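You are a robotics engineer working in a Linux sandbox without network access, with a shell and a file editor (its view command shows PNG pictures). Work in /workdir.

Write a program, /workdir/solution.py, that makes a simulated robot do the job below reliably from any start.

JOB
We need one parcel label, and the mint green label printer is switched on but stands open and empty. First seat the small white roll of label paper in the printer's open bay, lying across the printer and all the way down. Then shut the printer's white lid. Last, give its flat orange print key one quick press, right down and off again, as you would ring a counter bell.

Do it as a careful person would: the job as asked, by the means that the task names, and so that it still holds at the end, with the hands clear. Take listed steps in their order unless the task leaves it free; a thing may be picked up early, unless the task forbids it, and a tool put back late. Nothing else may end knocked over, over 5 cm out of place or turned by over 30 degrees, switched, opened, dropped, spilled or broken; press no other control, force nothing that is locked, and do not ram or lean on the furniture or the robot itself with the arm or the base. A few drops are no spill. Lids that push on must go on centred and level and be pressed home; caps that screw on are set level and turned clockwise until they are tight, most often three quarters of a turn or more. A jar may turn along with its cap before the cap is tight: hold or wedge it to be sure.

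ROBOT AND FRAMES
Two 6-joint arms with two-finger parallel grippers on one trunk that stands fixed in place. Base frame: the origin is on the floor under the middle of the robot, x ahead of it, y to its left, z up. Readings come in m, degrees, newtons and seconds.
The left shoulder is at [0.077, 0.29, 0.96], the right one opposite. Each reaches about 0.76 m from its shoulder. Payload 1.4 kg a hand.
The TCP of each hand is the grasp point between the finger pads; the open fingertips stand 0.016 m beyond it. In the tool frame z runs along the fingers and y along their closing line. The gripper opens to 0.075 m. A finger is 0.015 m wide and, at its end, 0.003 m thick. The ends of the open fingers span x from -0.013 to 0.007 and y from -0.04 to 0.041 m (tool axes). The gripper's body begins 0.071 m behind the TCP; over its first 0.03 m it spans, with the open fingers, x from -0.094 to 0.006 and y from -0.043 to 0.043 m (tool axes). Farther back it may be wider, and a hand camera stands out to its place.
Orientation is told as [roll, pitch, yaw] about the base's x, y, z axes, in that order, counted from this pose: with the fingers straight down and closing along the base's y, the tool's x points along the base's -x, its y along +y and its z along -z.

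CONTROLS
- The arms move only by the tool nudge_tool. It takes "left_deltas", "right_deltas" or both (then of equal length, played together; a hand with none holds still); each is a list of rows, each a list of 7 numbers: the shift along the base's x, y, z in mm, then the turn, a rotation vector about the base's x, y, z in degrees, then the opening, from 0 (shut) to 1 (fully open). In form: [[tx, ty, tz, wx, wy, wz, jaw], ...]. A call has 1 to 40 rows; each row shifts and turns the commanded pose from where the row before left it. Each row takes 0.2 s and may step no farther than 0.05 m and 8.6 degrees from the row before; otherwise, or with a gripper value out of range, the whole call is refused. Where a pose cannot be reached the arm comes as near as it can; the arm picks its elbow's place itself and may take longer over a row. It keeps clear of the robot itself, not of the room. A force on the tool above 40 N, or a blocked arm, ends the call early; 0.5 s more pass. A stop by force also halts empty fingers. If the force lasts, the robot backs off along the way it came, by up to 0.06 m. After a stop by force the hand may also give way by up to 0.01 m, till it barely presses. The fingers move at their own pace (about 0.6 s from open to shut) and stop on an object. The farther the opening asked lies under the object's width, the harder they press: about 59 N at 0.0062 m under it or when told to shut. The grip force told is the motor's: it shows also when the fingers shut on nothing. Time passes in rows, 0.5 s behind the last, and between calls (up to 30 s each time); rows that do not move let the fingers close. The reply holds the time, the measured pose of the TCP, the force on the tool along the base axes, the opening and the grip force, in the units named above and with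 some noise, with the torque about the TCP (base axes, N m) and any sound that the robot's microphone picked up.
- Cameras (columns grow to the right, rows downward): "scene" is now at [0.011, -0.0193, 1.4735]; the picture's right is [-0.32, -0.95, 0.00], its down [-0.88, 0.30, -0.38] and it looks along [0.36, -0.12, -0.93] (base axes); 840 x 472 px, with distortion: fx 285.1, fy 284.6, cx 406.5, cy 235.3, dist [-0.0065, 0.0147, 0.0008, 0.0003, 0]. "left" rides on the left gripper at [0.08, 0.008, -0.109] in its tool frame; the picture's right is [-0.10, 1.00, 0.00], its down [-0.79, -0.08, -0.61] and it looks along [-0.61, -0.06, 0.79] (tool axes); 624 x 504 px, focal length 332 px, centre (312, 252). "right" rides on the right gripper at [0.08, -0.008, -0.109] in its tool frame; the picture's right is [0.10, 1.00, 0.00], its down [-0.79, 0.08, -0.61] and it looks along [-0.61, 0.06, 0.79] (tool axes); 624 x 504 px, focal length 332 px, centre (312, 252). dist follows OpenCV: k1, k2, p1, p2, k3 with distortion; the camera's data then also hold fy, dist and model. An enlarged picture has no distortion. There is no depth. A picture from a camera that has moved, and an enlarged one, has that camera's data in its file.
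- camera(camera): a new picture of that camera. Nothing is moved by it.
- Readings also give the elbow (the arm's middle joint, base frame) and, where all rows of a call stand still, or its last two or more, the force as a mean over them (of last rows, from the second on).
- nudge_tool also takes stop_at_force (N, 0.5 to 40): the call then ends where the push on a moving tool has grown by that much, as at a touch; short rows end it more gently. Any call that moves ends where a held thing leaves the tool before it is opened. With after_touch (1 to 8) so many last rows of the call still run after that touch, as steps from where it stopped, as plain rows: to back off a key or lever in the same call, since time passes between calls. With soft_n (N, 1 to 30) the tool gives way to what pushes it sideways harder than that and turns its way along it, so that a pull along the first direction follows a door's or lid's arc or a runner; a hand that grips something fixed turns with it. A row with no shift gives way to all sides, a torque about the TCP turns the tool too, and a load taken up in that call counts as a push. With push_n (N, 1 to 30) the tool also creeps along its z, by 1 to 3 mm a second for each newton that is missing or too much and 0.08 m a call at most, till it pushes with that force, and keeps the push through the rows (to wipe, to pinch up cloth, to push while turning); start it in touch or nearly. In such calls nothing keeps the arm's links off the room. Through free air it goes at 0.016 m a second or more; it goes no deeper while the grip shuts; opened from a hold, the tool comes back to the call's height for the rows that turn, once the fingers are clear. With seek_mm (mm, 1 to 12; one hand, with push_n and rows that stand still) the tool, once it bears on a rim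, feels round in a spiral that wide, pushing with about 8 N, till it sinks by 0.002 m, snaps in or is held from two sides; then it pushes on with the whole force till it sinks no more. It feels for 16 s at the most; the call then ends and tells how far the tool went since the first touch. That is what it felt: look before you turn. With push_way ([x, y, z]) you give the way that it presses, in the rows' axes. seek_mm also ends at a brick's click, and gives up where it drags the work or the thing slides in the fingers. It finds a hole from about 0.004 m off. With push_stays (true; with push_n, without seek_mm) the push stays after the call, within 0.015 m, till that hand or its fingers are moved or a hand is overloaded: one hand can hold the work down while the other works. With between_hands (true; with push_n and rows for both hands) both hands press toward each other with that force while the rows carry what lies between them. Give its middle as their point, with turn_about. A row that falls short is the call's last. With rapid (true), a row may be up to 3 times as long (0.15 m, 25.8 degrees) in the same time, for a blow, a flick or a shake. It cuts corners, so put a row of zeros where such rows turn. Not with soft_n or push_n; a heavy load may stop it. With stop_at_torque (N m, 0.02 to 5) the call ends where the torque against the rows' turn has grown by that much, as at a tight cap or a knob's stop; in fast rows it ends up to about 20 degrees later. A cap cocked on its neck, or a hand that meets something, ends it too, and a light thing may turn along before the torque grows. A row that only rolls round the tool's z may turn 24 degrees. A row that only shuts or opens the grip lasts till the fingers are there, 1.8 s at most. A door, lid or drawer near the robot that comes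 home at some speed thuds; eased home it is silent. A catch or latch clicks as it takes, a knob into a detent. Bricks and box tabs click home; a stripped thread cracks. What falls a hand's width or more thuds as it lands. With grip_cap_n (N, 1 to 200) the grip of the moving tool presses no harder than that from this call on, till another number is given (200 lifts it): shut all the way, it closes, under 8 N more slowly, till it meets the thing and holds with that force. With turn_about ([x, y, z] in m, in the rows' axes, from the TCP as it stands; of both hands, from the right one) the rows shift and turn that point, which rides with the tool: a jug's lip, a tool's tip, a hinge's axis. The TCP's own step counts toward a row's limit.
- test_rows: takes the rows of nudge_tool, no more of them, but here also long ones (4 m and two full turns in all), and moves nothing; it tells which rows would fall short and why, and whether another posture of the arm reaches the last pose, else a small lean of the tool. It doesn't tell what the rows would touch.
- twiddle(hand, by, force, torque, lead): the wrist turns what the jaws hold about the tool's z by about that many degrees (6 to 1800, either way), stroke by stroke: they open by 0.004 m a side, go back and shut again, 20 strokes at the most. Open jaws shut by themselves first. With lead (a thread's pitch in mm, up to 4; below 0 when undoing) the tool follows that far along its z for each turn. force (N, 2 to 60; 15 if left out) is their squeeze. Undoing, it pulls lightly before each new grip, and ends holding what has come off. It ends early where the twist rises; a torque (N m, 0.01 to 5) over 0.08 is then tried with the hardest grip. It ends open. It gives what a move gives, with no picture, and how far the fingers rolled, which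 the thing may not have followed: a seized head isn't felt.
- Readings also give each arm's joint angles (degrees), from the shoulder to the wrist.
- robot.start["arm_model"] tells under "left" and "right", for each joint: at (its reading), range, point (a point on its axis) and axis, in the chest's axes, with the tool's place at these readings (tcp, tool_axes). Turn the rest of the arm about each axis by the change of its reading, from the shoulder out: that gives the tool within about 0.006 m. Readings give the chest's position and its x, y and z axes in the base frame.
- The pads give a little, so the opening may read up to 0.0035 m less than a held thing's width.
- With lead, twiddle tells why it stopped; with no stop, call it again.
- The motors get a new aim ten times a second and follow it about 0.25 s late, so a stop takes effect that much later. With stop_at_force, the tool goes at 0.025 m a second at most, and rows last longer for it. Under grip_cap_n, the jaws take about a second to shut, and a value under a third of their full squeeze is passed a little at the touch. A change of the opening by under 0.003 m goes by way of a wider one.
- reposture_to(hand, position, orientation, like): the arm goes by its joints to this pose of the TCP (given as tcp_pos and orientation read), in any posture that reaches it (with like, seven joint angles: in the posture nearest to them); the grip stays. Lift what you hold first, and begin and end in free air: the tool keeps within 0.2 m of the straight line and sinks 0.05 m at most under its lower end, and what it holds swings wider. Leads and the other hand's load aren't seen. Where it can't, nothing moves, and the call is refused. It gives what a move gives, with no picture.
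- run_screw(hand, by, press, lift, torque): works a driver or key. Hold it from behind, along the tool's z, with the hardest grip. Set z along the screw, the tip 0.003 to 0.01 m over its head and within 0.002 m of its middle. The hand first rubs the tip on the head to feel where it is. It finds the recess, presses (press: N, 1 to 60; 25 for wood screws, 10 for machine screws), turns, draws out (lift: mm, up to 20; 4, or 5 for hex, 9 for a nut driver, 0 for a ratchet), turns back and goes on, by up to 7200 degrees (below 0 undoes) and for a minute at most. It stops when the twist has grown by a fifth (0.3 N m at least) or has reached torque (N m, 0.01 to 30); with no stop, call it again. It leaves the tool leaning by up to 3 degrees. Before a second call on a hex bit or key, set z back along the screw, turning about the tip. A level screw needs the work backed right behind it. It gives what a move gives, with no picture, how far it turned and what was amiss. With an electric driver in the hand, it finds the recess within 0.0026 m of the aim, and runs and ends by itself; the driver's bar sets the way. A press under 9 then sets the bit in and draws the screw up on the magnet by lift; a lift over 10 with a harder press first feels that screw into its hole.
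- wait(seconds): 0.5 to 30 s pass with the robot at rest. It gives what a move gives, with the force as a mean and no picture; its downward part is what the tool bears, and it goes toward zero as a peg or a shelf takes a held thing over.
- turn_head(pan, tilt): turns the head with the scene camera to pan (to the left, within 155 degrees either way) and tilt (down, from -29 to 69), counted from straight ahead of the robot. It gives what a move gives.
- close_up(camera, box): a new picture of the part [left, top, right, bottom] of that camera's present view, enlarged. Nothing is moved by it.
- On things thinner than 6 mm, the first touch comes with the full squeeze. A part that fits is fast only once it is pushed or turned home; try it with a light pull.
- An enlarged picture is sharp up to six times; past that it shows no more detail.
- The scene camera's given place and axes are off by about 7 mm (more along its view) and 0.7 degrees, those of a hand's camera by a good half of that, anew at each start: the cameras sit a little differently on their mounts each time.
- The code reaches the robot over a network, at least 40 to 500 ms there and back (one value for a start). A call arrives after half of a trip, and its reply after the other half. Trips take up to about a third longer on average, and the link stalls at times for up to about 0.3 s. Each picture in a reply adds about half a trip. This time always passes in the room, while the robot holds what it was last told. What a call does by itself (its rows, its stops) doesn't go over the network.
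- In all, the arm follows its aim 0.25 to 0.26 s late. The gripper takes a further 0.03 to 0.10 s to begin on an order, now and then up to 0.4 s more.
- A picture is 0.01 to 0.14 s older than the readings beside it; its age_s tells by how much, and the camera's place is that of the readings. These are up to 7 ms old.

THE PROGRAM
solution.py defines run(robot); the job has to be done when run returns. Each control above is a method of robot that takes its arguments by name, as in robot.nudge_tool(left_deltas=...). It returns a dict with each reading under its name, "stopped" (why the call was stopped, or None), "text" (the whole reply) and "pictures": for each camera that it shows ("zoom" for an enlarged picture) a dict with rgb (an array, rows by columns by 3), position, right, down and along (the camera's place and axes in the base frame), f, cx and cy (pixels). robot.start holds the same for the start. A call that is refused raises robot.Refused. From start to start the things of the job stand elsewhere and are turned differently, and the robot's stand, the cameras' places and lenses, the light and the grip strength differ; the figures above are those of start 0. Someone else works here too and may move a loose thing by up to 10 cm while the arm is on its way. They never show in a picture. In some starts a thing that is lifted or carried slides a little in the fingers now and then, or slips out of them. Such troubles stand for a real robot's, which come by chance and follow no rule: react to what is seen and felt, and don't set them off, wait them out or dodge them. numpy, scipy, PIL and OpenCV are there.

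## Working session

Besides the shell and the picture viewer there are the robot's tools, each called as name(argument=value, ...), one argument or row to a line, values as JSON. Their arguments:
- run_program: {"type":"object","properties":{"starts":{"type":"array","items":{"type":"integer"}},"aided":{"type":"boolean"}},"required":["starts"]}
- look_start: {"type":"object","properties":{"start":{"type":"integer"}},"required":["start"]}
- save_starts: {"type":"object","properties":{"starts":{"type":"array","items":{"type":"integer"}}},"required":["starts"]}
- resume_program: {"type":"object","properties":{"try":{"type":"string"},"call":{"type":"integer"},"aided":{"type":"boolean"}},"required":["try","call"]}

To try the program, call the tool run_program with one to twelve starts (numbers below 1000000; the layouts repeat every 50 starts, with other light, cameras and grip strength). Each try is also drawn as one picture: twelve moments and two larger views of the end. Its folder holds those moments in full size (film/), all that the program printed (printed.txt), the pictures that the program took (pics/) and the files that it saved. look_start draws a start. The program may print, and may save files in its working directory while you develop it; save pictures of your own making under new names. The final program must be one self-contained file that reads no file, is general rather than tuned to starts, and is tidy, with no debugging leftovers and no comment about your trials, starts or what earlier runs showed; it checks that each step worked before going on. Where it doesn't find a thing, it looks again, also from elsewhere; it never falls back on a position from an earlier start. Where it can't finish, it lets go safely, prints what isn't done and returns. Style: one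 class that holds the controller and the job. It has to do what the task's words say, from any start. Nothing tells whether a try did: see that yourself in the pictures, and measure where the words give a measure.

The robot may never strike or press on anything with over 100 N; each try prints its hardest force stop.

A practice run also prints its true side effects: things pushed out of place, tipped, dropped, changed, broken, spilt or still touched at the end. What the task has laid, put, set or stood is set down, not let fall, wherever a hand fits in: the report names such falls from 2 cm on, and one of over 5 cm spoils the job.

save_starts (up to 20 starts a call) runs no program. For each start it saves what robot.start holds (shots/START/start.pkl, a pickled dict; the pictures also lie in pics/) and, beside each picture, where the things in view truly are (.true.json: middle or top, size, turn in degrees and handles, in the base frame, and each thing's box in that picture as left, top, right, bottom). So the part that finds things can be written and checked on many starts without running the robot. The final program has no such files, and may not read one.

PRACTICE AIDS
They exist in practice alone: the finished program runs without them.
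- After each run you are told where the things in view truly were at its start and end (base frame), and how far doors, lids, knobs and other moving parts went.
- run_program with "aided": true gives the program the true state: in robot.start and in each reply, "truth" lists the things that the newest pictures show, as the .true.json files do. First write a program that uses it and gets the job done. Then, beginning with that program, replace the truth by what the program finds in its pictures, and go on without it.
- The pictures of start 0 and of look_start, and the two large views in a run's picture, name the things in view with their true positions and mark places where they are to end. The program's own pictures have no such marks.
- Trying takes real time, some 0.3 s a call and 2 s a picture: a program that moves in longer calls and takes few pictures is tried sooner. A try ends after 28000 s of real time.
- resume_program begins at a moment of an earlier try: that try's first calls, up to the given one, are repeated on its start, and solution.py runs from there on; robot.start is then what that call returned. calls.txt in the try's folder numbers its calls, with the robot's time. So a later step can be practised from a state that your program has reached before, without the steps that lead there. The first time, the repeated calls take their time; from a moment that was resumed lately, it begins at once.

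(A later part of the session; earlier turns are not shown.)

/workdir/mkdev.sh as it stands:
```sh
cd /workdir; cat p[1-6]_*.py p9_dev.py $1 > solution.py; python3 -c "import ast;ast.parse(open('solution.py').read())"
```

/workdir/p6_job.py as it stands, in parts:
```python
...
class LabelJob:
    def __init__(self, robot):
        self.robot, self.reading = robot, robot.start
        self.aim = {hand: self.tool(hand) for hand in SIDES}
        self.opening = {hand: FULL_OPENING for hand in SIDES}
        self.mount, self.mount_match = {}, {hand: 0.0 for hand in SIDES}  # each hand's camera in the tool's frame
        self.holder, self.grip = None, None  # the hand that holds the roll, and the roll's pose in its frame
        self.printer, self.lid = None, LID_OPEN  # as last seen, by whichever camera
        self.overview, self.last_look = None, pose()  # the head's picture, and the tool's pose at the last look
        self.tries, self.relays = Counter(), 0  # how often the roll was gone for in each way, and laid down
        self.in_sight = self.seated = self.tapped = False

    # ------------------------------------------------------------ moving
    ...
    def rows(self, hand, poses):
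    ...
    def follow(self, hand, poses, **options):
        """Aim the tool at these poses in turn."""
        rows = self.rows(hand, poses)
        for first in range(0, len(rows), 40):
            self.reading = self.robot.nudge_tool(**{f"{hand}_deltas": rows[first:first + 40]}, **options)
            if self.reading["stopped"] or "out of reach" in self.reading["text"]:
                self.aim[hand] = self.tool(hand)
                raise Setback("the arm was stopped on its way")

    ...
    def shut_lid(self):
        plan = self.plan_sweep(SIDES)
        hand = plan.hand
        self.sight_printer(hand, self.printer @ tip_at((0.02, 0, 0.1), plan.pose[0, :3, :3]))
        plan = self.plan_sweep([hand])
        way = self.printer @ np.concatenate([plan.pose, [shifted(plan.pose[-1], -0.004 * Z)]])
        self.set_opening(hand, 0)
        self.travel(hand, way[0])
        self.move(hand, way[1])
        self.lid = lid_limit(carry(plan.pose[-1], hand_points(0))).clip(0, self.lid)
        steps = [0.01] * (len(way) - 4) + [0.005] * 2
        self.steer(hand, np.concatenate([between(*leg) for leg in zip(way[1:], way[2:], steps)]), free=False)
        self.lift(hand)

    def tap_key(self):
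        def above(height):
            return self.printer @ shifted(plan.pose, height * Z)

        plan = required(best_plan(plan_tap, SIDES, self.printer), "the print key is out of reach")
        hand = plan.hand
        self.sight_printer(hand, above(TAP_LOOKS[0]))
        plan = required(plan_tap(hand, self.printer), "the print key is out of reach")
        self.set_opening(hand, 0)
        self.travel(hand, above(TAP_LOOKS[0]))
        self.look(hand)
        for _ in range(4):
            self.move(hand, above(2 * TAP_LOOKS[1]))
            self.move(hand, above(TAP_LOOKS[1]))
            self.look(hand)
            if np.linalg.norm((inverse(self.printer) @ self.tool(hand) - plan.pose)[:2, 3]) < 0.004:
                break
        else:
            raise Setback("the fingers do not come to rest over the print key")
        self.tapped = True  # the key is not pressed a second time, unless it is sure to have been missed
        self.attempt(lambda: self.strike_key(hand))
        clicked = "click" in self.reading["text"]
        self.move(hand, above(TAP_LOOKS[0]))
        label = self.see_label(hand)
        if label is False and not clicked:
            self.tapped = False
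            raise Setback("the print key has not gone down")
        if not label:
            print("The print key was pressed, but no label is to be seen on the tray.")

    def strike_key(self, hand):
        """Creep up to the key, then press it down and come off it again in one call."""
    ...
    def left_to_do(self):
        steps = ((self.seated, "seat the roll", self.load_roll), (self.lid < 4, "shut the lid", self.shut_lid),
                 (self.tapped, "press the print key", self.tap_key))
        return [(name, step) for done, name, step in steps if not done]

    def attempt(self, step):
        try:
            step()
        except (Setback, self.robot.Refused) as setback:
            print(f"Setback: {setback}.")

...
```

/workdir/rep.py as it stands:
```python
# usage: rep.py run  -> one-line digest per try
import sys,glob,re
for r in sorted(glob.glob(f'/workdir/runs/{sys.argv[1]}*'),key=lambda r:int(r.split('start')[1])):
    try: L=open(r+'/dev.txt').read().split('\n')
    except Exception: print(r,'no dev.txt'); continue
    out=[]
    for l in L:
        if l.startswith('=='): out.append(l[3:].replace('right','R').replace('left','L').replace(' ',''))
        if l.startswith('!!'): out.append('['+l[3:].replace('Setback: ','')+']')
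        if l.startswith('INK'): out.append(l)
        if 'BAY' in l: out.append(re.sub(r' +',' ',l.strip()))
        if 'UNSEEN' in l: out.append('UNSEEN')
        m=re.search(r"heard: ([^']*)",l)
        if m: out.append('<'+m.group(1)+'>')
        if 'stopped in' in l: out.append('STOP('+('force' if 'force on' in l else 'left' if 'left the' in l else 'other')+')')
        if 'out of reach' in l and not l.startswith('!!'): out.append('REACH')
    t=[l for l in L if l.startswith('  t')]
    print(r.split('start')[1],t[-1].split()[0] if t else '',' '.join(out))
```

```bash
cd /workdir && python3 - <<'EOF'
s=open('p6_job.py').read()
s=s.replace("self.in_sight = self.seated = self.tapped = False","self.in_sight = self.seated = self.latched = self.tapped = False")
s=s.replace('''zip(way[1:], way[2:], steps)]), free=False)
''','''zip(way[1:], way[2:], steps)]), free=False)
        self.latched = self.latched or self.clicks > clicks
''')
s=s.replace('''        steps = [0.01] * (len(way) - 4) + [0.005] * 2
''','''        steps, clicks = [0.01] * (len(way) - 4) + [0.005] * 2, self.clicks
''')
s=s.replace('''            self.reading = self.robot.nudge_tool(**{f"{hand}_deltas": rows[first:first + 40]}, **options)
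''','''            self.reading = self.robot.nudge_tool(**{f"{hand}_deltas": rows[first:first + 40]}, **options)
            self.clicks += "click" in self.reading["text"]
''')
s=s.replace('''        self.tries, self.relays = Counter(), 0  # how often the roll was gone for in each way, and laid down
''','''        self.tries, self.relays = Counter(), 0  # how often the roll was gone for in each way, and laid down
        self.clicks = 0  # in how many moves a click was heard
''')
s=s.replace('''        self.tapped = True  # the key is not pressed a second time, unless it is sure to have been missed
        self.attempt(lambda: self.strike_key(hand))
        clicked = "click" in self.reading["text"]
''','''        self.tapped, clicks = True, self.clicks  # the key is not pressed again, unless it is sure to have been missed
        self.attempt(lambda: self.strike_key(hand))
''')
s=s.replace("if label is False and not clicked:","if label is False and self.clicks == clicks:")
s=s.replace('''        steps = ((self.seated, "seat the roll", self.load_roll), (self.lid < 4, "shut the lid", self.shut_lid),
                 (self.tapped, "press the print key", self.tap_key))''','''        steps = ((self.seated, "seat the roll", self.load_roll),
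                 (self.lid < (4 if self.latched else 1.5), "shut the lid", self.shut_lid),
                 (self.tapped, "press the print key", self.tap_key))''')
open('p6_job.py','w').write(s)
EOF
sh mkdev.sh && python3 -c "import solution"
```

```text
(no output)
```

run_program(
  starts=[20,29,32,34,35,36,38,39,10],
  aided=true,
)

```text
start 20: the program ran to its end; ended at 188 s after 94 calls; force stops 0; side effects: none; picture: runs/031_start20/film.png
truly, at the start (base frame, m): thermal label roll middle [0.444, -0.221, 0.766], turned 125.0 degrees; printer roll bay top [0.492, 0.144, 0.762], turned -60.0 degrees; printer roll lid middle [0.538, 0.171, 0.846], turned to 105.0 degrees (shut 0.0, open 105.0); print key middle [0.439, 0.081, 0.813], slid to -0.0 (shut 0.0, open 0.002); printer power switch middle [0.432, 0.123, 0.813], slid to 0.012 (shut 0.0, open 0.012); label printer middle [0.441, 0.115, 0.779], turned -60.0 degrees; index card middle [0.64, 0.34, 0.751], turned -87.0 degrees
truly, at the end (base frame, m): thermal label roll middle [0.49, 0.146, 0.778], turned -60.0 degrees; printer roll bay top [0.492, 0.144, 0.762], turned -60.0 degrees; printer roll lid middle [0.493, 0.145, 0.802], turned to -0.0 degrees (shut 0.0, open 105.0); print key middle [0.439, 0.081, 0.814], slid to -0.0 (shut 0.0, open 0.002); printer power switch middle [0.432, 0.123, 0.813], slid to 0.012 (shut 0.0, open 0.012); label printer middle [0.441, 0.115, 0.779], turned -60.0 degrees
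truly, parts that move: printer roll lid turns from 0 (shut) to 105 (open) degrees: 105 at the start, -0 to 105 on the way, -0 at the end; print key slides from 0 (shut) to 2 (open) mm: -0 at the start, -0 to -0 on the way, -0 at the end; printer power switch slides from 0 (shut) to 12 (open) mm: 12 at the start, 12 to 12 on the way, 12 at the end; wax warmer switch slides from 0 (shut) to 12 (open) mm: 0 at the start, 0 to 0 on the way, 0 at the end

start 29: the program ran to its end; ended at 472 s after 152 calls; force stops 10, the hardest at 40 N; side effects: none; picture: runs/031_start29/film.png
truly, at the start (base frame, m): thermal label roll middle [0.619, -0.164, 0.766], turned 180.0 degrees; printer roll bay top [0.459, 0.027, 0.762], turned 59.0 degrees; printer roll lid middle [0.413, 0.055, 0.846], turned to 105.0 degrees (shut 0.0, open 105.0); print key middle [0.539, 0.012, 0.813], slid to -0.0 (shut 0.0, open 0.002); printer power switch middle [0.506, -0.015, 0.813], slid to 0.012 (shut 0.0, open 0.012); label printer middle [0.509, -0.003, 0.779], turned 59.0 degrees
truly, at the end (base frame, m): printer roll bay top [0.459, 0.027, 0.762], turned 59.0 degrees; printer roll lid middle [0.458, 0.028, 0.802], turned to -0.0 degrees (shut 0.0, open 105.0); print key middle [0.539, 0.012, 0.814], slid to -0.0 (shut 0.0, open 0.002)
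truly, parts that move: printer roll lid turns from 0 (shut) to 105 (open) degrees: 105 at the start, -0 to 105 on the way, -0 at the end; print key slides from 0 (shut) to 2 (open) mm: -0 at the start, -0 to -0 on the way, -0 at the end; printer power switch slides from 0 (shut) to 12 (open) mm: 12 at the start, 12 to 12 on the way, 12 at the end

start 32: the program ran to its end; ended at 130 s after 65 calls; force stops 0; side effects: none; picture: runs/031_start32/film.png
truly, at the start (base frame, m): thermal label roll middle [0.454, -0.126, 0.766], turned -158.0 degrees; printer roll bay top [0.5, 0.113, 0.762], turned -171.0 degrees; printer roll lid middle [0.509, 0.061, 0.846], turned to 105.0 degrees (shut 0.0, open 105.0); print key middle [0.46, 0.185, 0.813], slid to -0.0 (shut 0.0, open 0.002); printer power switch middle [0.502, 0.177, 0.813], slid to 0.012 (shut 0.0, open 0.012); label printer middle [0.491, 0.171, 0.779], turned -171.0 degrees; index card middle [0.64, 0.29, 0.751], turned -87.0 degrees
truly, at the end (base frame, m): printer roll lid middle [0.5, 0.112, 0.802], turned to -0.0 degrees (shut 0.0, open 105.0); print key middle [0.46, 0.185, 0.814], slid to -0.0 (shut 0.0, open 0.002); printer power switch middle [0.502, 0.177, 0.813], slid to 0.012 (shut 0.0, open 0.012); label printer middle [0.491, 0.171, 0.779], turned -171.0 degrees
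truly, parts that move: printer roll lid turns from 0 (shut) to 105 (open) degrees: 105 at the start, -0 to 105 on the way, -0 at the end; print key slides from 0 (shut) to 2 (open) mm: -0 at the start, -0 to -0 on the way, -0 at the end; printer power switch slides from 0 (shut) to 12 (open) mm: 12 at the start, 12 to 12 on the way, 12 at the end; wax warmer switch slides from 0 (shut) to 12 (open) mm: 0 at the start, 0 to 0 on the way, 0 at the end

start 34: the program ran to its end; ended at 126 s after 63 calls; force stops 0; side effects: none; picture: runs/031_start34/film.png
truly, at the start (base frame, m): thermal label roll middle [0.498, -0.183, 0.766], turned -157.0 degrees; printer roll lid middle [0.47, 0.131, 0.846], turned to 105.0 degrees (shut 0.0, open 105.0); print key middle [0.603, 0.129, 0.813], slid to -0.0 (shut 0.0, open 0.002); printer power switch middle [0.579, 0.093, 0.813], slid to 0.012 (shut 0.0, open 0.012); label printer middle [0.579, 0.106, 0.779], turned 77.0 degrees
truly, at the end (base frame, m): printer roll bay top [0.522, 0.119, 0.762], turned 77.0 degrees; printer roll lid middle [0.521, 0.12, 0.802], turned to -0.0 degrees (shut 0.0, open 105.0); print key middle [0.603, 0.129, 0.814], slid to -0.0 (shut 0.0, open 0.002)
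truly, parts that move: printer roll lid turns from 0 (shut) to 105 (open) degrees: 105 at the start, -0 to 105 on the way, -0 at the end; print key slides from 0 (shut) to 2 (open) mm: -0 at the start, -0 to -0 on the way, -0 at the end; printer power switch slides from 0 (shut) to 12 (open) mm: 12 at the start, 12 to 12 on the way, 12 at the end; wax warmer switch slides from 0 (shut) to 12 (open) mm: 0 at the start, 0 to 0 on the way, 0 at the end

start 35: the program ran to its end; ended at 122 s after 59 calls; force stops 0; side effects: none; picture: runs/031_start35/film.png
truly, at the start (base frame, m): thermal label roll middle [0.436, -0.171, 0.766], turned -77.0 degrees; printer roll bay top [0.468, 0.093, 0.762], turned 38.0 degrees; printer roll lid middle [0.436, 0.135, 0.846], turned to 105.0 degrees (shut 0.0, open 105.0); print key middle [0.538, 0.05, 0.813], slid to -0.0 (shut 0.0, open 0.002); printer power switch middle [0.497, 0.037, 0.813], slid to 0.012 (shut 0.0, open 0.012); label printer middle [0.504, 0.047, 0.779], turned 38.0 degrees
truly, at the end (base frame, m): printer roll bay top [0.468, 0.093, 0.762], turned 38.0 degrees; printer roll lid middle [0.468, 0.094, 0.802], turned to -0.0 degrees (shut 0.0, open 105.0); print key middle [0.538, 0.049, 0.814], slid to -0.0 (shut 0.0, open 0.002)
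truly, parts that move: printer roll lid turns from 0 (shut) to 105 (open) degrees: 105 at the start, -0 to 105 on the way, -0 at the end; print key slides from 0 (shut) to 2 (open) mm: -0 at the start, -0 to -0 on the way, -0 at the end; printer power switch slides from 0 (shut) to 12 (open) mm: 12 at the start, 12 to 12 on the way, 12 at the end

start 36: the program ran to its end; ended at 153 s after 71 calls; force stops 0; side effects: none; picture: runs/031_start36/film.png
truly, at the start (base frame, m): thermal label roll middle [0.443, -0.025, 0.766], turned 56.0 degrees; printer roll bay top [0.519, 0.243, 0.762], turned -5.0 degrees; printer roll lid middle [0.523, 0.296, 0.846], turned to 105.0 degrees (shut 0.0, open 105.0); print key middle [0.54, 0.164, 0.813], slid to -0.0 (shut 0.0, open 0.002); printer power switch middle [0.502, 0.182, 0.813], slid to 0.012 (shut 0.0, open 0.012); label printer middle [0.514, 0.184, 0.779], turned -5.0 degrees
truly, at the end (base frame, m): printer roll lid middle [0.519, 0.244, 0.802], turned to -0.0 degrees (shut 0.0, open 105.0); print key middle [0.54, 0.164, 0.814], slid to -0.0 (shut 0.0, open 0.002); printer power switch middle [0.502, 0.182, 0.813], slid to 0.012 (shut 0.0, open 0.012); label printer middle [0.514, 0.185, 0.779], turned -5.0 degrees
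truly, parts that move: printer roll lid turns from 0 (shut) to 105 (open) degrees: 105 at the start, -0 to 105 on the way, -0 at the end; print key slides from 0 (shut) to 2 (open) mm: -0 at the start, -0 to -0 on the way, -0 at the end; printer power switch slides from 0 (shut) to 12 (open) mm: 12 at the start, 12 to 12 on the way, 12 at the end

start 38: the program ran to its end; ended at 161 s after 77 calls; force stops 0; side effects: none; picture: runs/031_start38/film.png
truly, at the start (base frame, m): thermal label roll middle [0.442, -0.085, 0.766], turned -118.0 degrees; printer roll lid middle [0.396, 0.097, 0.846], turned to 105.0 degrees (shut 0.0, open 105.0); print key middle [0.525, 0.13, 0.813], slid to -0.0 (shut 0.0, open 0.002); printer power switch middle [0.511, 0.089, 0.813], slid to 0.012 (shut 0.0, open 0.012); label printer middle [0.507, 0.101, 0.779], turned 92.0 degrees
truly, at the end (base frame, m): printer roll bay top [0.449, 0.099, 0.762], turned 92.0 degrees; printer roll lid middle [0.448, 0.099, 0.802], turned to -0.0 degrees (shut 0.0, open 105.0); print key middle [0.525, 0.13, 0.814], slid to -0.0 (shut 0.0, open 0.002)
truly, parts that move: printer roll lid turns from 0 (shut) to 105 (open) degrees: 105 at the start, -0 to 105 on the way, -0 at the end; print key slides from 0 (shut) to 2 (open) mm: -0 at the start, -0 to -0 on the way, -0 at the end; printer power switch slides from 0 (shut) to 12 (open) mm: 12 at the start, 12 to 12 on the way, 12 at the end

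start 39: the program ran to its end; ended at 110 s after 58 calls; force stops 0; side effects: none; picture: runs/031_start39/film.png
truly, at the start (base frame, m): thermal label roll middle [0.417, -0.12, 0.766], turned -89.0 degrees; printer roll bay top [0.501, 0.194, 0.762], turned 47.0 degrees; printer roll lid middle [0.462, 0.23, 0.846], turned to 105.0 degrees (shut 0.0, open 105.0); print key middle [0.576, 0.161, 0.813], slid to -0.0 (shut 0.0, open 0.002); printer power switch middle [0.538, 0.143, 0.813], slid to 0.012 (shut 0.0, open 0.012); label printer middle [0.543, 0.154, 0.779], turned 47.0 degrees; index card middle [0.64, 0.34, 0.751], turned -87.0 degrees
truly, at the end (base frame, m): printer roll bay top [0.501, 0.194, 0.762], turned 47.0 degrees; printer roll lid middle [0.5, 0.195, 0.802], turned to -0.0 degrees (shut 0.0, open 105.0); print key middle [0.576, 0.161, 0.814], slid to -0.0 (shut 0.0, open 0.002)
truly, parts that move: printer roll lid turns from 0 (shut) to 105 (open) degrees: 105 at the start, -0 to 105 on the way, -0 at the end; print key slides from 0 (shut) to 2 (open) mm: -0 at the start, -0 to -0 on the way, -0 at the end; printer power switch slides from 0 (shut) to 12 (open) mm: 12 at the start, 12 to 12 on the way, 12 at the end; wax warmer switch slides from 0 (shut) to 12 (open) mm: 0 at the start, 0 to 0 on the way, 0 at the end

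start 10: the program ran to its end; ended at 113 s after 61 calls; force stops 0; side effects: none; picture: runs/031_start10/film.png
truly, at the start (base frame, m): thermal label roll middle [0.454, -0.162, 0.766], turned 30.0 degrees; printer roll bay top [0.397, -0.005, 0.762], turned 65.0 degrees; printer roll lid middle [0.349, 0.017, 0.846], turned to 105.0 degrees (shut 0.0, open 105.0); print key middle [0.479, -0.013, 0.813], slid to -0.0 (shut 0.0, open 0.002); printer power switch middle [0.448, -0.043, 0.813], slid to 0.012 (shut 0.0, open 0.012); label printer middle [0.45, -0.03, 0.779], turned 65.0 degrees
truly, at the end (base frame, m): thermal label roll middle [0.397, -0.006, 0.778], turned 65.0 degrees; printer roll bay top [0.397, -0.005, 0.762], turned 65.0 degrees; printer roll lid middle [0.396, -0.005, 0.802], turned to -0.0 degrees (shut 0.0, open 105.0); print key middle [0.479, -0.013, 0.814], slid to -0.0 (shut 0.0, open 0.002)
truly, parts that move: printer roll lid turns from 0 (shut) to 105 (open) degrees: 105 at the start, -0 to 105 on the way, -0 at the end; print key slides from 0 (shut) to 2 (open) mm: -0 at the start, -0 to -0 on the way, -0 at the end; printer power switch slides from 0 (shut) to 12 (open) mm: 12 at the start, 12 to 12 on the way, 12 at the end
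```

```bash
cd /workdir && python3 rep.py 031 | cut -c1-1100; grep -n -B6 -A3 "stopped in" runs/031_start29/dev.txt | cut -c1-220 | head -50
```

```text
10 t112.7 pickR10 seatR BAY [ 0.4 -1. 28. ] [-0.1 0.6] True true [ 0.4 -0.9 28. ] shut_lid <click> tap_key <click> INK True
20 t187.5 pickR10 lay_downL0 pickL0 [the roll is not where it was.] pickL10 seatL BAY [ 0.5 -1.6 27.6] [0.3 1.3] True true [ 0.7 -2.7 28. ] shut_lid <click> tap_key <click> INK True
29 t471.9 pickR25 STOP(left) [the arm was stopped on its way.] STOP(left) [the arm was stopped on its way.] pickR25 [the roll is not between the fingers.] pickR30 seatR BAY [-0.5 2.1 27.6] [ 0.3 -0.3] True true [-1. 1.7 28. ] shut_lid STOP(force) [the arm was stopped on its way.] shut_lid STOP(force) [the arm was stopped on its way.] shut_lid STOP(force) [the arm was stopped on its way.] shut_lid STOP(force) [the arm was stopped on its way.] shut_lid STOP(force) [the arm was stopped on its way.] shut_lid STOP(force) [the arm was stopped on its way.] shut_lid STOP(force) [the arm was stopped on its way.] shut_lid REACH [the arm was stopped on its way.] shut_lid STOP(force) [the arm was stopped on its way.] shut_lid STOP(force) [the arm was stopped on its way.] shut_lid STOP(force) [the arm was stopped on its way.] shut_lid <click> tap_key <click> INK True
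32 t129.6 pickL15 seatL BAY [-2.4 -0.1 27.6] [-0.1 -0.1] True true [-2. 0.3 28. ] shut_lid <click> tap_key <click> INK True
34 t126.0 pickLends seatL UNSEEN UNSEEN BAY [ 0.5 -1.2 28.1] [0.2 0.1] True shut_lid <click> tap_key <click> INK True
35 t122.3 pickR30 seatR BAY [ 0.2 1.2 28.3] [-0.2 -0. ] True true [ 0.6 0.8 28. ] shut_lid <click> tap_key <click> INK True
36 t153.0 pickL5 [the roll is not where it was.] pickL10 seatL BAY [-0. -0.4 27.6] [0.1 1.1] True true [ 0.1 -1. 28. ] shut_lid <click> tap_key <click> INK None peer_at INK True
38 t161.4 pickL0 seatL STOP(left) [the arm was stopped on its way.] pickL-10 seatL BAY [-0.3 0.3 28.9] [-0.2 -0.5] True true [ 0. 0. 28.] shut_lid <click> tap_key <click> INK True
39 t109.8 pickL20 seatL BAY [-0.3 -1. 27.1] [-0.2 1.4] True true [ 0.6 -2.1 28. ] shut_lid <click> tap_key <click> INK True
6-  t17.6 r n16 d [ 338  263 -156] Fz 1.0 op 0.075 e 61   miss [-0.5 -0.3  2.4]
7-view 3 right 0.94 <0.90/101> roll [ 623.5 -159.2  770.9] y-0.3 [ 2.8 -0.1]
8-  t19.9 r n4 d [ 16  17 -41] Fz 0.6 op 0.0522 e 55   miss [-1.5  0.8 -2.1]
9-view 4 right 0.94 <0.88/100> roll [ 621.9 -157.1  769.6] y-0.1 [ 3.5 -0.2]
10-  t22.2 r n3 d [ 13   2 -32] Fz 0.9 op 0.0522 e 48   miss [ 0.3 -0.9 -0.3]
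11-  t23.8 r n1 d [0 0 0] Fz 1.0 op 0.031 e 46  
12:  t26.4 r n4 d [ 4 -3 51] Fz -1.7 op 0.0002 e 40 stopped in row 4 (right hand): the held thing left the tool; the commanded pose is now the 
13-!! Setback: the arm was stopped on its way.
14:  t27.4 r n8 d [-1 -4 35] Fz 0.6 op 0.0002 e 40 stopped in row 1 (right hand): the held thing left the tool; the commanded pose is now the 
15-!! Setback: the arm was stopped on its way.
16-  t29.9 r n9 d [-1 -4 35] Fz -1.5 op 0.0002 e 31   miss [-0.2  1.  -0.1]
17-  t36.3 r n21 d [-367 -276  148] Fz 2.3 op 0.0002 e 100   miss [ 0.7 -1.6  0.4]
--
66-    BAY [-0.5  2.1 27.6] [ 0.3 -0.3] True true [-1.   1.7 28. ]
67-  t116.6 r n20 d [-208 -479  160] Fz -1.0 op 0.0377 e 100   miss [0.  1.9 2.4]
68-  t118.0 r n1 d [0 0 0] Fz -0.6 op 0.0749 e 100  
69-view 22 head 
70-view 23 zoom  <0.85/568> head printer [466.5  20.1 745.7] y-30.8 [0. 0.] lid 105.0
71-== shut_lid
72:  t135.3 r n42 d [ 249  464 -125] Fz -1.1 op 0.0749 e 23 stopped in row 36 (right hand): the force on the tool passed its limit at 40 N (the readin 
73-!! Setback: the arm was stopped on its way.
74-  t143.2 r n35 d [-290 -442  128] Fz 0.4 op 0.0749 e 99   miss [-4.2 -3.2  2.1]
75-view 24 head 
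76-view 25 zoom  <0.85/566> head printer [466.5  20.2 745.8] y-30.8 [0. 0.] lid 105.0
77-== shut_lid
78:  t160.8 r n43 d [ 251  467 -125] Fz -4.5 op 0.0749 e 20 stopped in row 40 (right hand): the force on the tool passed its limit at 40 N (the readin 
79-!! Setback: the arm was stopped on its way.
80-  t169.5 r n39 d [-262 -455  164] Fz -2.0 op 0.0749 e 94   miss [ 7.1  6.3 25.3]
81-view 26 head 
82-view 27 zoom  <0.84/564> head printer [466.5  20.2 745.7] y-30.8 [0. 0.] lid 105.0
83-== shut_lid
84:  t185.8 r n42 d [ 245  462 -128] Fz -5.9 op 0.0749 e 23 stopped in row 35 (right hand): the force on the tool passed its limit at 40 N (the readin 
85-!! Setback: the arm was stopped on its way.
86-  t193.5 r n34 d [-289 -442  110] Fz 1.8 op 0.0749 e 98   miss [-1.6 -2.2  7.7]
87-view 28 head 
88-view 29 zoom  <0.84/563> head printer [466.5  20.2 745.7] y-30.8 [0. 0.] lid 105.0
89-== shut_lid
90:  t209.8 r n42 d [ 250  466 -128] Fz -2.2 op 0.0749 e 22 stopped in row 34 (right hand): the force on the tool passed its limit at 40 N (the readin 
91-!! Setback: the arm was stopped on its way.
92-  t217.9 r n36 d [-291 -433  126] Fz 1.5 op 0.0749 e 99   miss [-2.3 -0.9  6.6]
93-view 30 head 
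94-view 31 zoom  <0.85/567> head printer [466.5  20.2 745.7] y-30.8 [0. 0.] lid 105.0
95-== shut_lid
96:  t234.5 r n42 d [ 250  466 -127] Fz -4.9 op 0.0749 e 22 stopped in row 35 (right hand): the force on the tool passed its limit at 40 N (the readin 
97-!! Setback: the arm was stopped on its way.
98-  t242.8 r n37 d [-286 -436  134] Fz 0.0 op 0.0749 e 97   miss [ 2.3 -0.1 13.4]
99-view 32 head 
100-view 33 zoom  <0.85/566> head printer [466.5  20.2 745.7] y-30.8 [0. 0.] lid 105.0
101-== shut_lid
102:  t260.5 r n42 d [ 248  465 -128] Fz -1.7 op 0.0749 e 25 stopped in row 40 (right hand): the force on the tool passed its limit at 40 N (the readin 
```

```bash
cd /workdir && ls && wc -l p*.py && cat p4_arm.py
```

```text
ba.py
bak
dbg.py
desk.py
dims.py
e1.py
e10.py
e11.py
e12.py
e2.py
e3.py
e4.py
e5.py
e6.py
e7.py
e8.py
e9.py
ex_common.py
fd.pkl
fing.py
fing2.py
fits.pkl
fr.py
fr2.py
g1.py
g2.py
g3.py
g4.py
g5.py
h1.py
h10.py
h11.py
h12.py
h13.py
h2.py
h3.py
h4.py
h5.py
h6.py
h7.py
h8.pkl
h8.py
h8.txt
h9.py
j1.py
k0.py
k1.py
lib.py
lv.py
mk.py
mkdev.sh
mont.py
p1_geo.py
p2_shapes.py
p3_vision.py
p4_arm.py
p5_plan.py
p6_job.py
p9_dev.py
pics
rep.py
rs.py
runs
shots
solution.py
start0
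t1.py
t2.py
t3.py
t4.py
t5.py
t6.py
tab.py
v
   74 p1_geo.py
  131 p2_shapes.py
  346 p3_vision.py
  141 p4_arm.py
  239 p5_plan.py
  518 p6_job.py
   88 p9_dev.py
 1537 total
# ---------------------------------------------------------------- arms

SIDES = {"left": 1, "right": -1}
JOINT_LOW = np.array([-148, -88, 14, -88, 2, -118.0])  # the elbow is straight at 14 degrees
JOINT_HIGH = np.array([173, 118, 175, 88, 178, 118.0])
EASY_ELBOW = 42  # with a straighter elbow the arm sways for a while after each move
SHOULDER_OFFSET, UPPER_ARM, WRIST_LINK = 0.02, 0.264, 0.074
FOREARM, FOREARM_KINK = np.hypot(0.245, 0.06), np.arctan2(0.06, 0.245)
WRIST_TO_TCP = np.array([0.044, 0, 0.1663])
JOINT_STIFFNESS = np.array([80, 80, 80, 10, 10, 10])  # N m per radian


def arm_base(hand):
    return np.array([0.06, 0.3 * SIDES[hand], 0.96])


def joints_for(hand, tools):
    """The six joint angles for poses of the tool; a pose too far away gets a straight elbow."""
    x, z = tools[..., :3, 0], tools[..., :3, 2]
    wrist = tools[..., :3, 3] - tools[..., :3, :3] @ WRIST_TO_TCP - arm_base(hand)
    swing = np.arctan2(wrist[..., 1], wrist[..., 0])
    cos, sin = np.cos(swing), np.sin(swing)
    pitch = np.arctan2(z[..., 0] * cos + z[..., 1] * sin, -z[..., 2])
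    out = np.hypot(wrist[..., 0], wrist[..., 1]) - SHOULDER_OFFSET - WRIST_LINK * np.sin(pitch)
    up = wrist[..., 2] + WRIST_LINK * np.cos(pitch)
    bend = np.arccos(np.clip((out ** 2 + up ** 2 - UPPER_ARM ** 2 - FOREARM ** 2) / (2 * UPPER_ARM * FOREARM), -1, 1))
    shoulder = np.arctan2(out, up) - np.arctan2(FOREARM * np.sin(bend), UPPER_ARM + FOREARM * np.cos(bend))
    elbow = bend + FOREARM_KINK
    back = -np.stack([np.cos(pitch) * cos, np.cos(pitch) * sin, np.sin(pitch)], -1)
    roll = np.arctan2((np.cross(back, x) * z).sum(-1), (back * x).sum(-1))
    sideways = np.arcsin(np.clip(z[..., 1] * cos - z[..., 0] * sin, -1, 1))
    side = SIDES[hand]
    return np.degrees(np.stack([-side * swing, shoulder, elbow, np.pi - pitch - shoulder - elbow,
                                np.pi / 2 + side * sideways, -side * roll], -1))


def tool_at(hand, joints):
    """The tool's poses for rows of joint angles."""
    side = SIDES[hand]
    swing, shoulder, elbow, flex, sideways, roll = np.moveaxis(np.asarray(joints, float), -1, 0)
    chain = pose(arm_base(hand), turn(Z, -side * swing))
    chain = chain @ pose(SHOULDER_OFFSET * X, turn(Y, shoulder)) @ pose(UPPER_ARM * Z, turn(Y, elbow - 90))
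    chain = chain @ pose((0.245, 0, 0.06), turn(Y, flex - 90)) @ pose(-WRIST_LINK * Z, turn(X, side * (sideways - 90)))
    return chain @ pose(rotation=turn(Z, side * roll) @ DOWN) @ pose(WRIST_TO_TCP)


def levers(hand, tools):
    """How far the fingertips sink for each radian that a joint turns."""
    nudged = tool_at(hand, joints_for(hand, tools)[..., None, :] + np.vstack([np.zeros(6), 0.1 * np.eye(6)]))
    heights = carry(nudged, FINGERTIP[None])[..., 0, 2]
    return (heights[..., :1] - heights[..., 1:]) / np.radians(0.1)


def joint_room(hand, tools):
    """How many degrees the nearest joint is from its end; an almost straight elbow counts as near it."""
    joints = joints_for(hand, tools)
    room = np.minimum(joints - JOINT_LOW, JOINT_HIGH - joints)
    room[..., 2] = np.minimum((joints[..., 2] - JOINT_LOW[2] - 8) * 0.35, JOINT_HIGH[2] - joints[..., 2])
    return room.min(-1)


def strain(hand, tools):
    """The cost of holding each series of poses (last axis but two): lean and nearness to the joints' ends."""
    room = joint_room(hand, tools).min(-1)
    lean = np.degrees(np.arccos(np.clip(-tools[..., 2, 2], -1, 1))).max(-1)
    return np.where(room < 1, np.inf, (lean / 30) ** 2 + (np.maximum(11 - room, 0) / 4) ** 2)


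def clearance(tools, points, printer, boxes):
    """For each pose of the tool: the least distance of its points from the printer, and from the desk."""
    local = carry(inverse(printer) @ tools, points)
    near = (np.abs(local - (0.04, 0, 0)) < (0.16, 0.09, 0.175)).all(-1)
    distance = np.full(near.shape, 0.04)
    if near.any():
        distance[near] = np.minimum(distance_to(boxes, local[near]), 0.04)
    return distance.min(-1), local[..., 2].min(-1)


def tightness(distance, least, ample):
    """A cost that is zero at an ample distance, 6 at the least distance and infinite below it."""
    return np.where(distance < least, np.inf, 6 * (np.maximum(ample - distance, 0) / (ample - least)) ** 2)


def cheapest(costs, further_costs, limit=np.inf, batch=16, patience=None):
    """Index and size of the least sum of costs and further_costs(indices), which is asked as seldom as can be."""
    order, best = np.argsort(costs)[:patience], (None, limit)
    for first in range(0, len(order), batch):
        chosen = order[first:first + batch]
        chosen = chosen[costs[chosen] < best[1]]
        if not len(chosen):
            break
        totals = costs[chosen] + further_costs(chosen)
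        if totals.min() < best[1]:
            best = chosen[totals.argmin()], totals.min()
    return best if best[0] is not None else (None, np.inf)


def joint_way(hand, corners, step=0.04):
    """Poses along straight joint moves through the corners, each within one row of the one before."""
    poses = []
    for a, b in zip(corners, corners[1:]):
        fine = tool_at(hand, np.linspace(a, b, 9))
        distance, angle = np.max([gap(p, q) for p, q in zip(fine, fine[1:])], 0) * 8
        count = int(np.ceil(max(distance / step, angle / 7.5, 1e-6)))
        poses.append(tool_at(hand, np.linspace(a, b, count + 1)[1:]))
    return np.concatenate(poses)


def eased(way):
    """Rows of joint angles from the first one on, in smaller steps where the elbow is almost straight."""
    pace = np.interp(np.minimum(way[1:, 2], way[:-1, 2]), (30, 50), (0.8, 12))
    counts = np.ceil(np.abs(np.diff(way[:, 2])) / pace + 1e-6).astype(int)
    return np.vstack([np.linspace(a, b, count + 1)[1:] for a, b, count in zip(way, way[1:], counts)])


def route(hand, start, goal, points, printer, boxes):
    """A way through free air: straight in the joints, or over points above the two ends."""
    def raised(tool):
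        inward = unit((arm_base(hand) - tool[:3, 3]) * (1, 1, 0))
        shifts = [up * Z + back * inward for up, back in
                  ((0, 0), (0.03, 0), (0.06, 0), (0.1, 0), (0.05, 0.04), (0.1, 0.06), (0.15, 0.05), (0.15, 0.12))]
        shifts += [-0.05 * tool[:3, 2], -0.1 * tool[:3, 2]]
        return np.clip(joints_for(hand, shifted(tool, np.array(shifts))), JOINT_LOW + 2, JOINT_HIGH - 2)

    def free(tools):
        return np.minimum(*clearance(tools, points, printer, boxes))

    firsts, lasts = raised(start), raised(goal)
    corners = [[firsts[0], a, b, lasts[0]] for a in firsts for b in lasts]
    lengths = np.array([np.linalg.norm(np.diff(tool_at(hand, c)[:, :3, 3], axis=0), axis=1).sum() for c in corners])
    at_start, at_goal = free(np.array([start, goal]))

    def crowding(chosen):
        way = joint_way(hand, corners[chosen[0]], 0.015)
        wanted = np.minimum(at_start + 0.3 * np.linalg.norm(way[:, :3, 3] - start[:3, 3], axis=1),
                            at_goal + 0.3 * np.linalg.norm(way[:, :3, 3] - goal[:3, 3], axis=1))
        return np.array([40 * max((np.minimum(wanted - 0.003, 0.035) - free(way)).max(), 0)])

    return corners[cheapest(lengths, crowding, batch=1)[0]]
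```

```bash
cd /workdir && cat p5_plan.py
```

```text
# ---------------------------------------------------------------- grasps

Plan = namedtuple("Plan", "cost hand pose grip", defaults=(np.inf, None, None, None))  # grip: the roll in the tool's frame
SEAT = np.array([0, 0, 0.012 + ROLL_RADIUS])
GUIDE_TOP = 0.036
ENTRY = 0.017  # how far above its seat the roll is well in between the guides
PICK_PLAY, BAY_PLAY, RELEASE_PLAY = 0.02, 0.011, 0.006  # by how much the fingers open wider than the roll
PICK_LOOKS, SEAT_LOOKS = (0.085, 0.035), (0.062, 0.029)  # how far above its goal the hand stops to look
TAP_LOOKS = (0.04, 0.012)
PUSH_START = 0.04  # how far above the start of its sweep the hand arrives
KEY, TRAY = np.array([77, 28, 67.4]) * MM, np.array([134, 0, 5]) * MM


def resting_poses():
    """Ways in which the roll may lie in the bay: seated, beside its seat, on one guide, or askew on the rails."""
    rows = [(0, 0, 28, yaw, 0) for yaw in (90, 84, 96)]
    rows += [(x, 0, 30, yaw, 0) for x in (-21, -13, 13, 21) for yaw in (82, 98)]
    rows += [(x, side * y, z, 90, side * tilt) for x in (-10, 0, 10) for side in (1, -1)
             for y, z, tilt in ((3, 39, 29), (10, 42, 36))]
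    rows += [(0, y, 30.5, yaw, 0) for y in (-8, 0, 8) for yaw in (-40, -20, 0, 20, 40)]
    table = np.array(rows, float)
    return pose(table[:, :3] * MM, turn(Z, table[:, 3]) @ turn(-Y, table[:, 4]))


RESTING_POSES = resting_poses()


def is_seated(roll):
    return (np.abs(roll[:3, 3] - SEAT) < (0.007, 0.007, 0.005)).all() and abs(roll[1, 0]) > np.cos(np.radians(12))


def grips_across(slant):
    """Grips on the roll's mantle, the fingers slanted along it; above 0 the camera's side is the lower one."""
    depth = np.array([0.0105, 0.008, 0.006]) - 0.0055 * abs(np.sin(np.radians(slant)))
    along = depth * np.tan(np.radians(22 - slant))
    return pose(FINGERTIP, turn(Y, slant)) @ pose(-np.outer(along, X) - np.outer(depth, Z))


def grips_by_ends():
    return pose(FINGERTIP + 0.002 * X + np.outer((0.002, 0.005, 0.008), Z), turn(Z, 90))


# The styles of holding the roll, the handiest first, each with its grips from the deepest to the shallowest.
GRIPS = {style: grips_by_ends() if style == "ends" else grips_across(style)
         for style in (10, 5, 15, 0, 20, "ends", 25, 30, -10, 35, 40, 45, -20)}


def by_ends(grip):
    return abs(grip[1, 0]) > 0.7


def width(grip):
    return 2 * (ROLL_HALF_LENGTH if by_ends(grip) else ROLL_RADIUS)


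def leans(grip, count):
    """A spread of the angles by which the hand may lean round the roll's axis."""
    return np.linspace(-1, 1, count) * (56 if by_ends(grip) else 28)


def backed(tools, distances):
    """The tool's poses drawn back along the fingers."""
    return tools[..., None, :, :] @ pose(-np.multiply.outer(distances, Z))


def lifted(tools, heights, up=Z):
    return shifted(tools[..., None, :, :], np.multiply.outer(heights, up))


def lying(frame, up):
    """The frame turned as little as needed for its x to lie square to up, with its z against up."""
    x = unit(frame[:3, 0] - up * (frame[:3, 0] @ up))
    return pose(frame[:3, 3], np.column_stack([x, np.cross(x, up), -up]))


def in_bay(roll, printer):
    return np.linalg.norm((inverse(printer) @ roll)[:2, 3]) < 0.045


def pick_opening(grip, roll, printer):
    return width(grip) + (BAY_PLAY if in_bay(roll, printer) else PICK_PLAY)


def plan_pick(hand, style, roll, printer, lid, like=None, limit=40):
    """The tool's pose for taking the roll in this style from where it lies, turned about like a given pose."""
    deepest = GRIPS[style][0]
    flip, lean, rank = combinations((0, 180), leans(deepest, 15), range(len(GRIPS[style])))
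    roll, grips = lying(roll, printer[:3, 2]), GRIPS[style][rank]
    tools = roll @ pose(rotation=turn(Z, flip) @ turn(X, lean)) @ inverse(grips)
    ways = backed(tools, np.r_[0, PICK_LOOKS])
    costs = strain(hand, ways) + 1.2 * rank
    if like is not None:
        costs += (np.linalg.norm(turn_vector(tools[:, :3, :3] @ like[:3, :3].T), axis=1) / 12) ** 2
    if costs.min() > limit:
        return Plan()
    points, boxes = hand_points(pick_opening(deepest, roll, printer)), printer_boxes(lid)
    over_desk = ROLL_RADIUS - (carry(tools, points) - roll[:3, 3]).dot(roll[:3, 2]).max(-1)
    best, cost = cheapest(costs + tightness(over_desk, -0.002, 0.0045), lambda chosen: tightness(
        clearance(ways[chosen], points, printer, boxes)[0].min(-1), 0.001, 0.02), limit)
    return Plan() if best is None else Plan(cost, hand, tools[best], grips[best])


def plan_laying(hand, grip, spots, taker, style, printer, lid, limit=40):
    """The roll's pose on one of the spots of the desk, where the taker can grasp it in this style."""
    spot, yaw, lean = combinations(range(len(spots)), np.arange(0, 360, 20), 0.8 * leans(grip, 5))
    rolls = pose(spots[spot] + ROLL_RADIUS * Z, turn(Z, yaw) @ DOWN @ turn(X, lean))
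    ways = backed(rolls @ inverse(grip), np.r_[0, PICK_LOOKS])
    flip, lean = combinations((0, 180), 0.6 * leans(GRIPS[style][0], 3))
    takes = rolls[2::5, None] @ pose(rotation=turn(Z, flip) @ turn(X, lean)) @ inverse(GRIPS[style][0])
    farther = shifted(takes, 0.02 * unit((takes[..., :3, 3] - arm_base(taker)) * (1, 1, 0)))
    costs = strain(hand, ways) + np.repeat(strain(taker, backed(farther, np.r_[0, PICK_LOOKS])).min(1), 5)
    points, boxes = hand_points(width(grip) + PICK_PLAY), printer_boxes(lid)

    def trouble(chosen):
        from_printer, from_desk = clearance(ways[chosen[0]], points, printer, boxes)
        taking = plan_pick(taker, style, rolls[chosen[0]], printer, lid).cost
        return np.array([tightness(from_printer.min(), 0.015, 0.035) + tightness(from_desk[0], -0.002, 0.0045) + taking / 2])

    best, cost = cheapest(costs, trouble, limit, batch=1, patience=150)
    return Plan() if best is None else Plan(cost, hand, rolls[best], grip)


def plan_seating(hand, grip, printer, limit=40):
    """Where in the printer's frame the roll is let go: on the bay's floor, or as little above it as can be."""
    flip, lean, height = combinations((90, -90), np.arange(-12, 61, 3), np.arange(0, 0.019, 0.002))
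    rolls = pose(SEAT + np.outer(height, Z), turn(Y, lean) @ turn(Z, flip) @ DOWN)
    tools = printer @ rolls @ inverse(grip)
    ways = lifted(tools, np.r_[0, SEAT_LOOKS], printer[:3, 2])
    points, boxes = hand_points(width(grip) + RELEASE_PLAY), printer_boxes(LID_OPEN, backing=0.04)
    ends = points[:, 2] > 0.004
    costs = strain(hand, ways) + height / 0.005 + (height / 0.012) ** 2
    if by_ends(grip):  # the fingers do not fit in between the guides
        costs[carry(rolls @ inverse(grip), points[ends])[..., 2].min(1) < GUIDE_TOP + 0.003] = np.inf
    else:  # a roll that is let go in the air runs off the lower finger
        costs += (height * np.sin(np.radians(lean)) / 0.001) ** 2
    best, cost = cheapest(costs, lambda chosen: tightness(
        np.minimum(*clearance(tools[chosen], points[~ends], printer, boxes)), 0, 0.006), limit)
    return Plan() if best is None else Plan(cost, hand, rolls[best], grip)


def leanings(hand, point):
    """A spread of the tool's orientations for work at this point."""
    out = point - arm_base(hand)
    pitch, sideways, roll = combinations(np.arange(0, 81, 8), (-30, -15, 0, 15, 30), np.arange(-105, 106, 15))
    return turn(Z, np.degrees(np.arctan2(out[1], out[0]))) @ turn(Y, -pitch) @ turn(X, sideways) @ turn(Z, roll) @ DOWN


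def tip_at(points, rotations):
    return pose(points, rotations) @ pose(-FINGERTIP)


def lid_limit(points, margin=0.0):
    """The widest angle of the lid that these points in the printer's frame leave room for."""
    x, y, z = np.moveaxis(points - HINGE, -1, 0)
    reach, angle, limit = np.hypot(x, z), np.degrees(np.arctan2(z, x)), 180.0
    angle = np.where(angle < -90, angle + 360, angle)
    for near, far, _, half_width, _, height in np.array([box[:6] for box in LID_BOXES]) * MM:
        swept = (reach > near - margin) & (reach < far + margin) & (np.abs(y) < half_width + margin)
        lead = np.degrees(np.arcsin(np.minimum((height + margin) / (reach + 1e-9), 1)))
        limit = np.minimum(limit, np.where(swept, angle - lead, 180).min(-1))
    return limit


def plan_push(hand, printer, lid, goal, limit=40):
    """The poses, in the printer's frame, by which the shut fingers sweep the lid from its angle down to the goal."""
    rotations = printer[:3, :3].T @ leanings(hand, carry(printer @ lid_frame(lid), 0.06 * X[None])[0])
    which, across, radius, lead = combinations(range(len(rotations)), (-0.04, -0.03, 0.03, 0.04), (0.06, 0.068), (14, 24, 36))
    angles = np.linspace(lid + lead, goal, 7, axis=1)
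    tips = carry(lid_frame(angles), (np.outer(radius, X) + np.outer(across, Y))[:, None, None])[:, :, 0]
    ways = tip_at(tips, rotations[which, None])
    ways = np.concatenate([shifted(ways[:, :1], PUSH_START * Z), ways], 1)
    costs = strain(hand, printer @ ways) + (radius - 0.06) / 0.008 + (np.abs(across) - 0.03) / 0.01 + lead / 40
    points, body = hand_points(0), printer_boxes(None)
    fingers = points[:, 2] > -0.05

    def trouble(index):
        local = carry(ways[index], points)
        pushed = lid_limit(local[1:, fingers]).clip(0, lid)
        jerky = np.diff(pushed) < 2.2 * np.diff(angles[index])
        if jerky.any() or (lid_limit(local[1:, ~fingers], 0.01) < pushed).any():
            return np.inf
        return tightness(np.min(clearance(ways[index, -3:], points[points[:, 2] < 0.01], pose(), body)), 0.003, 0.012)

    def troubles(chosen):
        free = lid_limit(carry(ways[chosen, :2], points[fingers]), 0.006).min(1) > lid
        return np.array([trouble(index) if behind else np.inf for index, behind in zip(chosen, free)])

    best, cost = cheapest(costs, troubles, limit)
    return Plan() if best is None else Plan(cost, hand, ways[best])


def plan_tap(hand, printer, limit=40):
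    """The tool's pose, in the printer's frame, with the ends of the shut fingers on the print key.

    The fingers lean, so that the wrist gives way and cushions the key's stop; an upright hand bounces off it.
    """
    rotations = printer[:3, :3].T @ leanings(hand, carry(printer, KEY[None])[0])
    points = hand_points(0)
    ends = carry(pose(rotation=rotations), points[points[:, 2] > 0.012])
    weights = np.exp((ends[..., 2:].min(1, keepdims=True) - ends[..., 2:]) / 0.001)
    tools = pose(KEY - (weights * ends).sum(1) / weights.sum(1), rotations)
    cushion = np.linalg.norm(levers(hand, printer @ tools)[:, 3:], axis=1)
    costs = strain(hand, printer @ lifted(tools, np.r_[-0.01, TAP_LOOKS])) + tightness(cushion, 0.07, 0.14)
    best, cost = cheapest(costs, lambda chosen: tightness(np.minimum(
        *clearance(tools[chosen], points[points[:, 2] < 0], pose(), printer_boxes(0))), 0.004, 0.014), limit)
    return Plan() if best is None else Plan(cost, hand, tools[best])


def plan_look(hand, point, printer, lid, limit=40):
    """The tool's pose from which its camera looks steeply down on the point."""
    rotations = leanings(hand, point)
    which, distance = combinations(range(len(rotations)), (0.11, 0.14, 0.17))
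    tools = pose(point, rotations[which]) @ pose(-np.outer(distance, Z))
    sight = unit(point - carry(tools, HAND_CAMERA[None])[:, 0])
    costs = strain(hand, tools[:, None]) + (np.degrees(np.arccos(-sight[:, 2])) / 10) ** 2 + distance / 0.05
    points, boxes = hand_points(FULL_OPENING), printer_boxes(lid)
    best, cost = cheapest(costs, lambda chosen: tightness(
        np.minimum(*clearance(tools[chosen], points, printer, boxes)), 0.028, 0.04), limit)
    return Plan() if best is None else Plan(cost, hand, tools[best])


def standoff(hand, tool, points, printer, lid):
    """A pose near this one from which the hand can look at the printer without coming close to it."""
    back, up = combinations(np.arange(0, 0.19, 0.03), np.arange(0, 0.13, 0.03))
    joints = np.clip(joints_for(hand, shifted(backed(tool, back), np.outer(up, Z))), JOINT_LOW + 3, JOINT_HIGH - 3)
    tools = tool_at(hand, joints)
    room = np.minimum(*clearance(tools, points, printer, printer_boxes(lid)))
    return tools[np.argmin(np.linalg.norm(tools[:, :3, 3] - tool[:3, 3], axis=1) + 6 * np.maximum(0.038 - room, 0)
                           + 0.02 * np.maximum(EASY_ELBOW - joints[:, 2], 0))]


def best_plan(planner, hands, *arguments, limit=40):
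    """The cheapest of the plans that the planner makes for these hands."""
    best = Plan()
    for hand in hands:
        best = min(best, planner(hand, *arguments, limit=min(best.cost, limit)), key=lambda plan: plan.cost)
    return best
```

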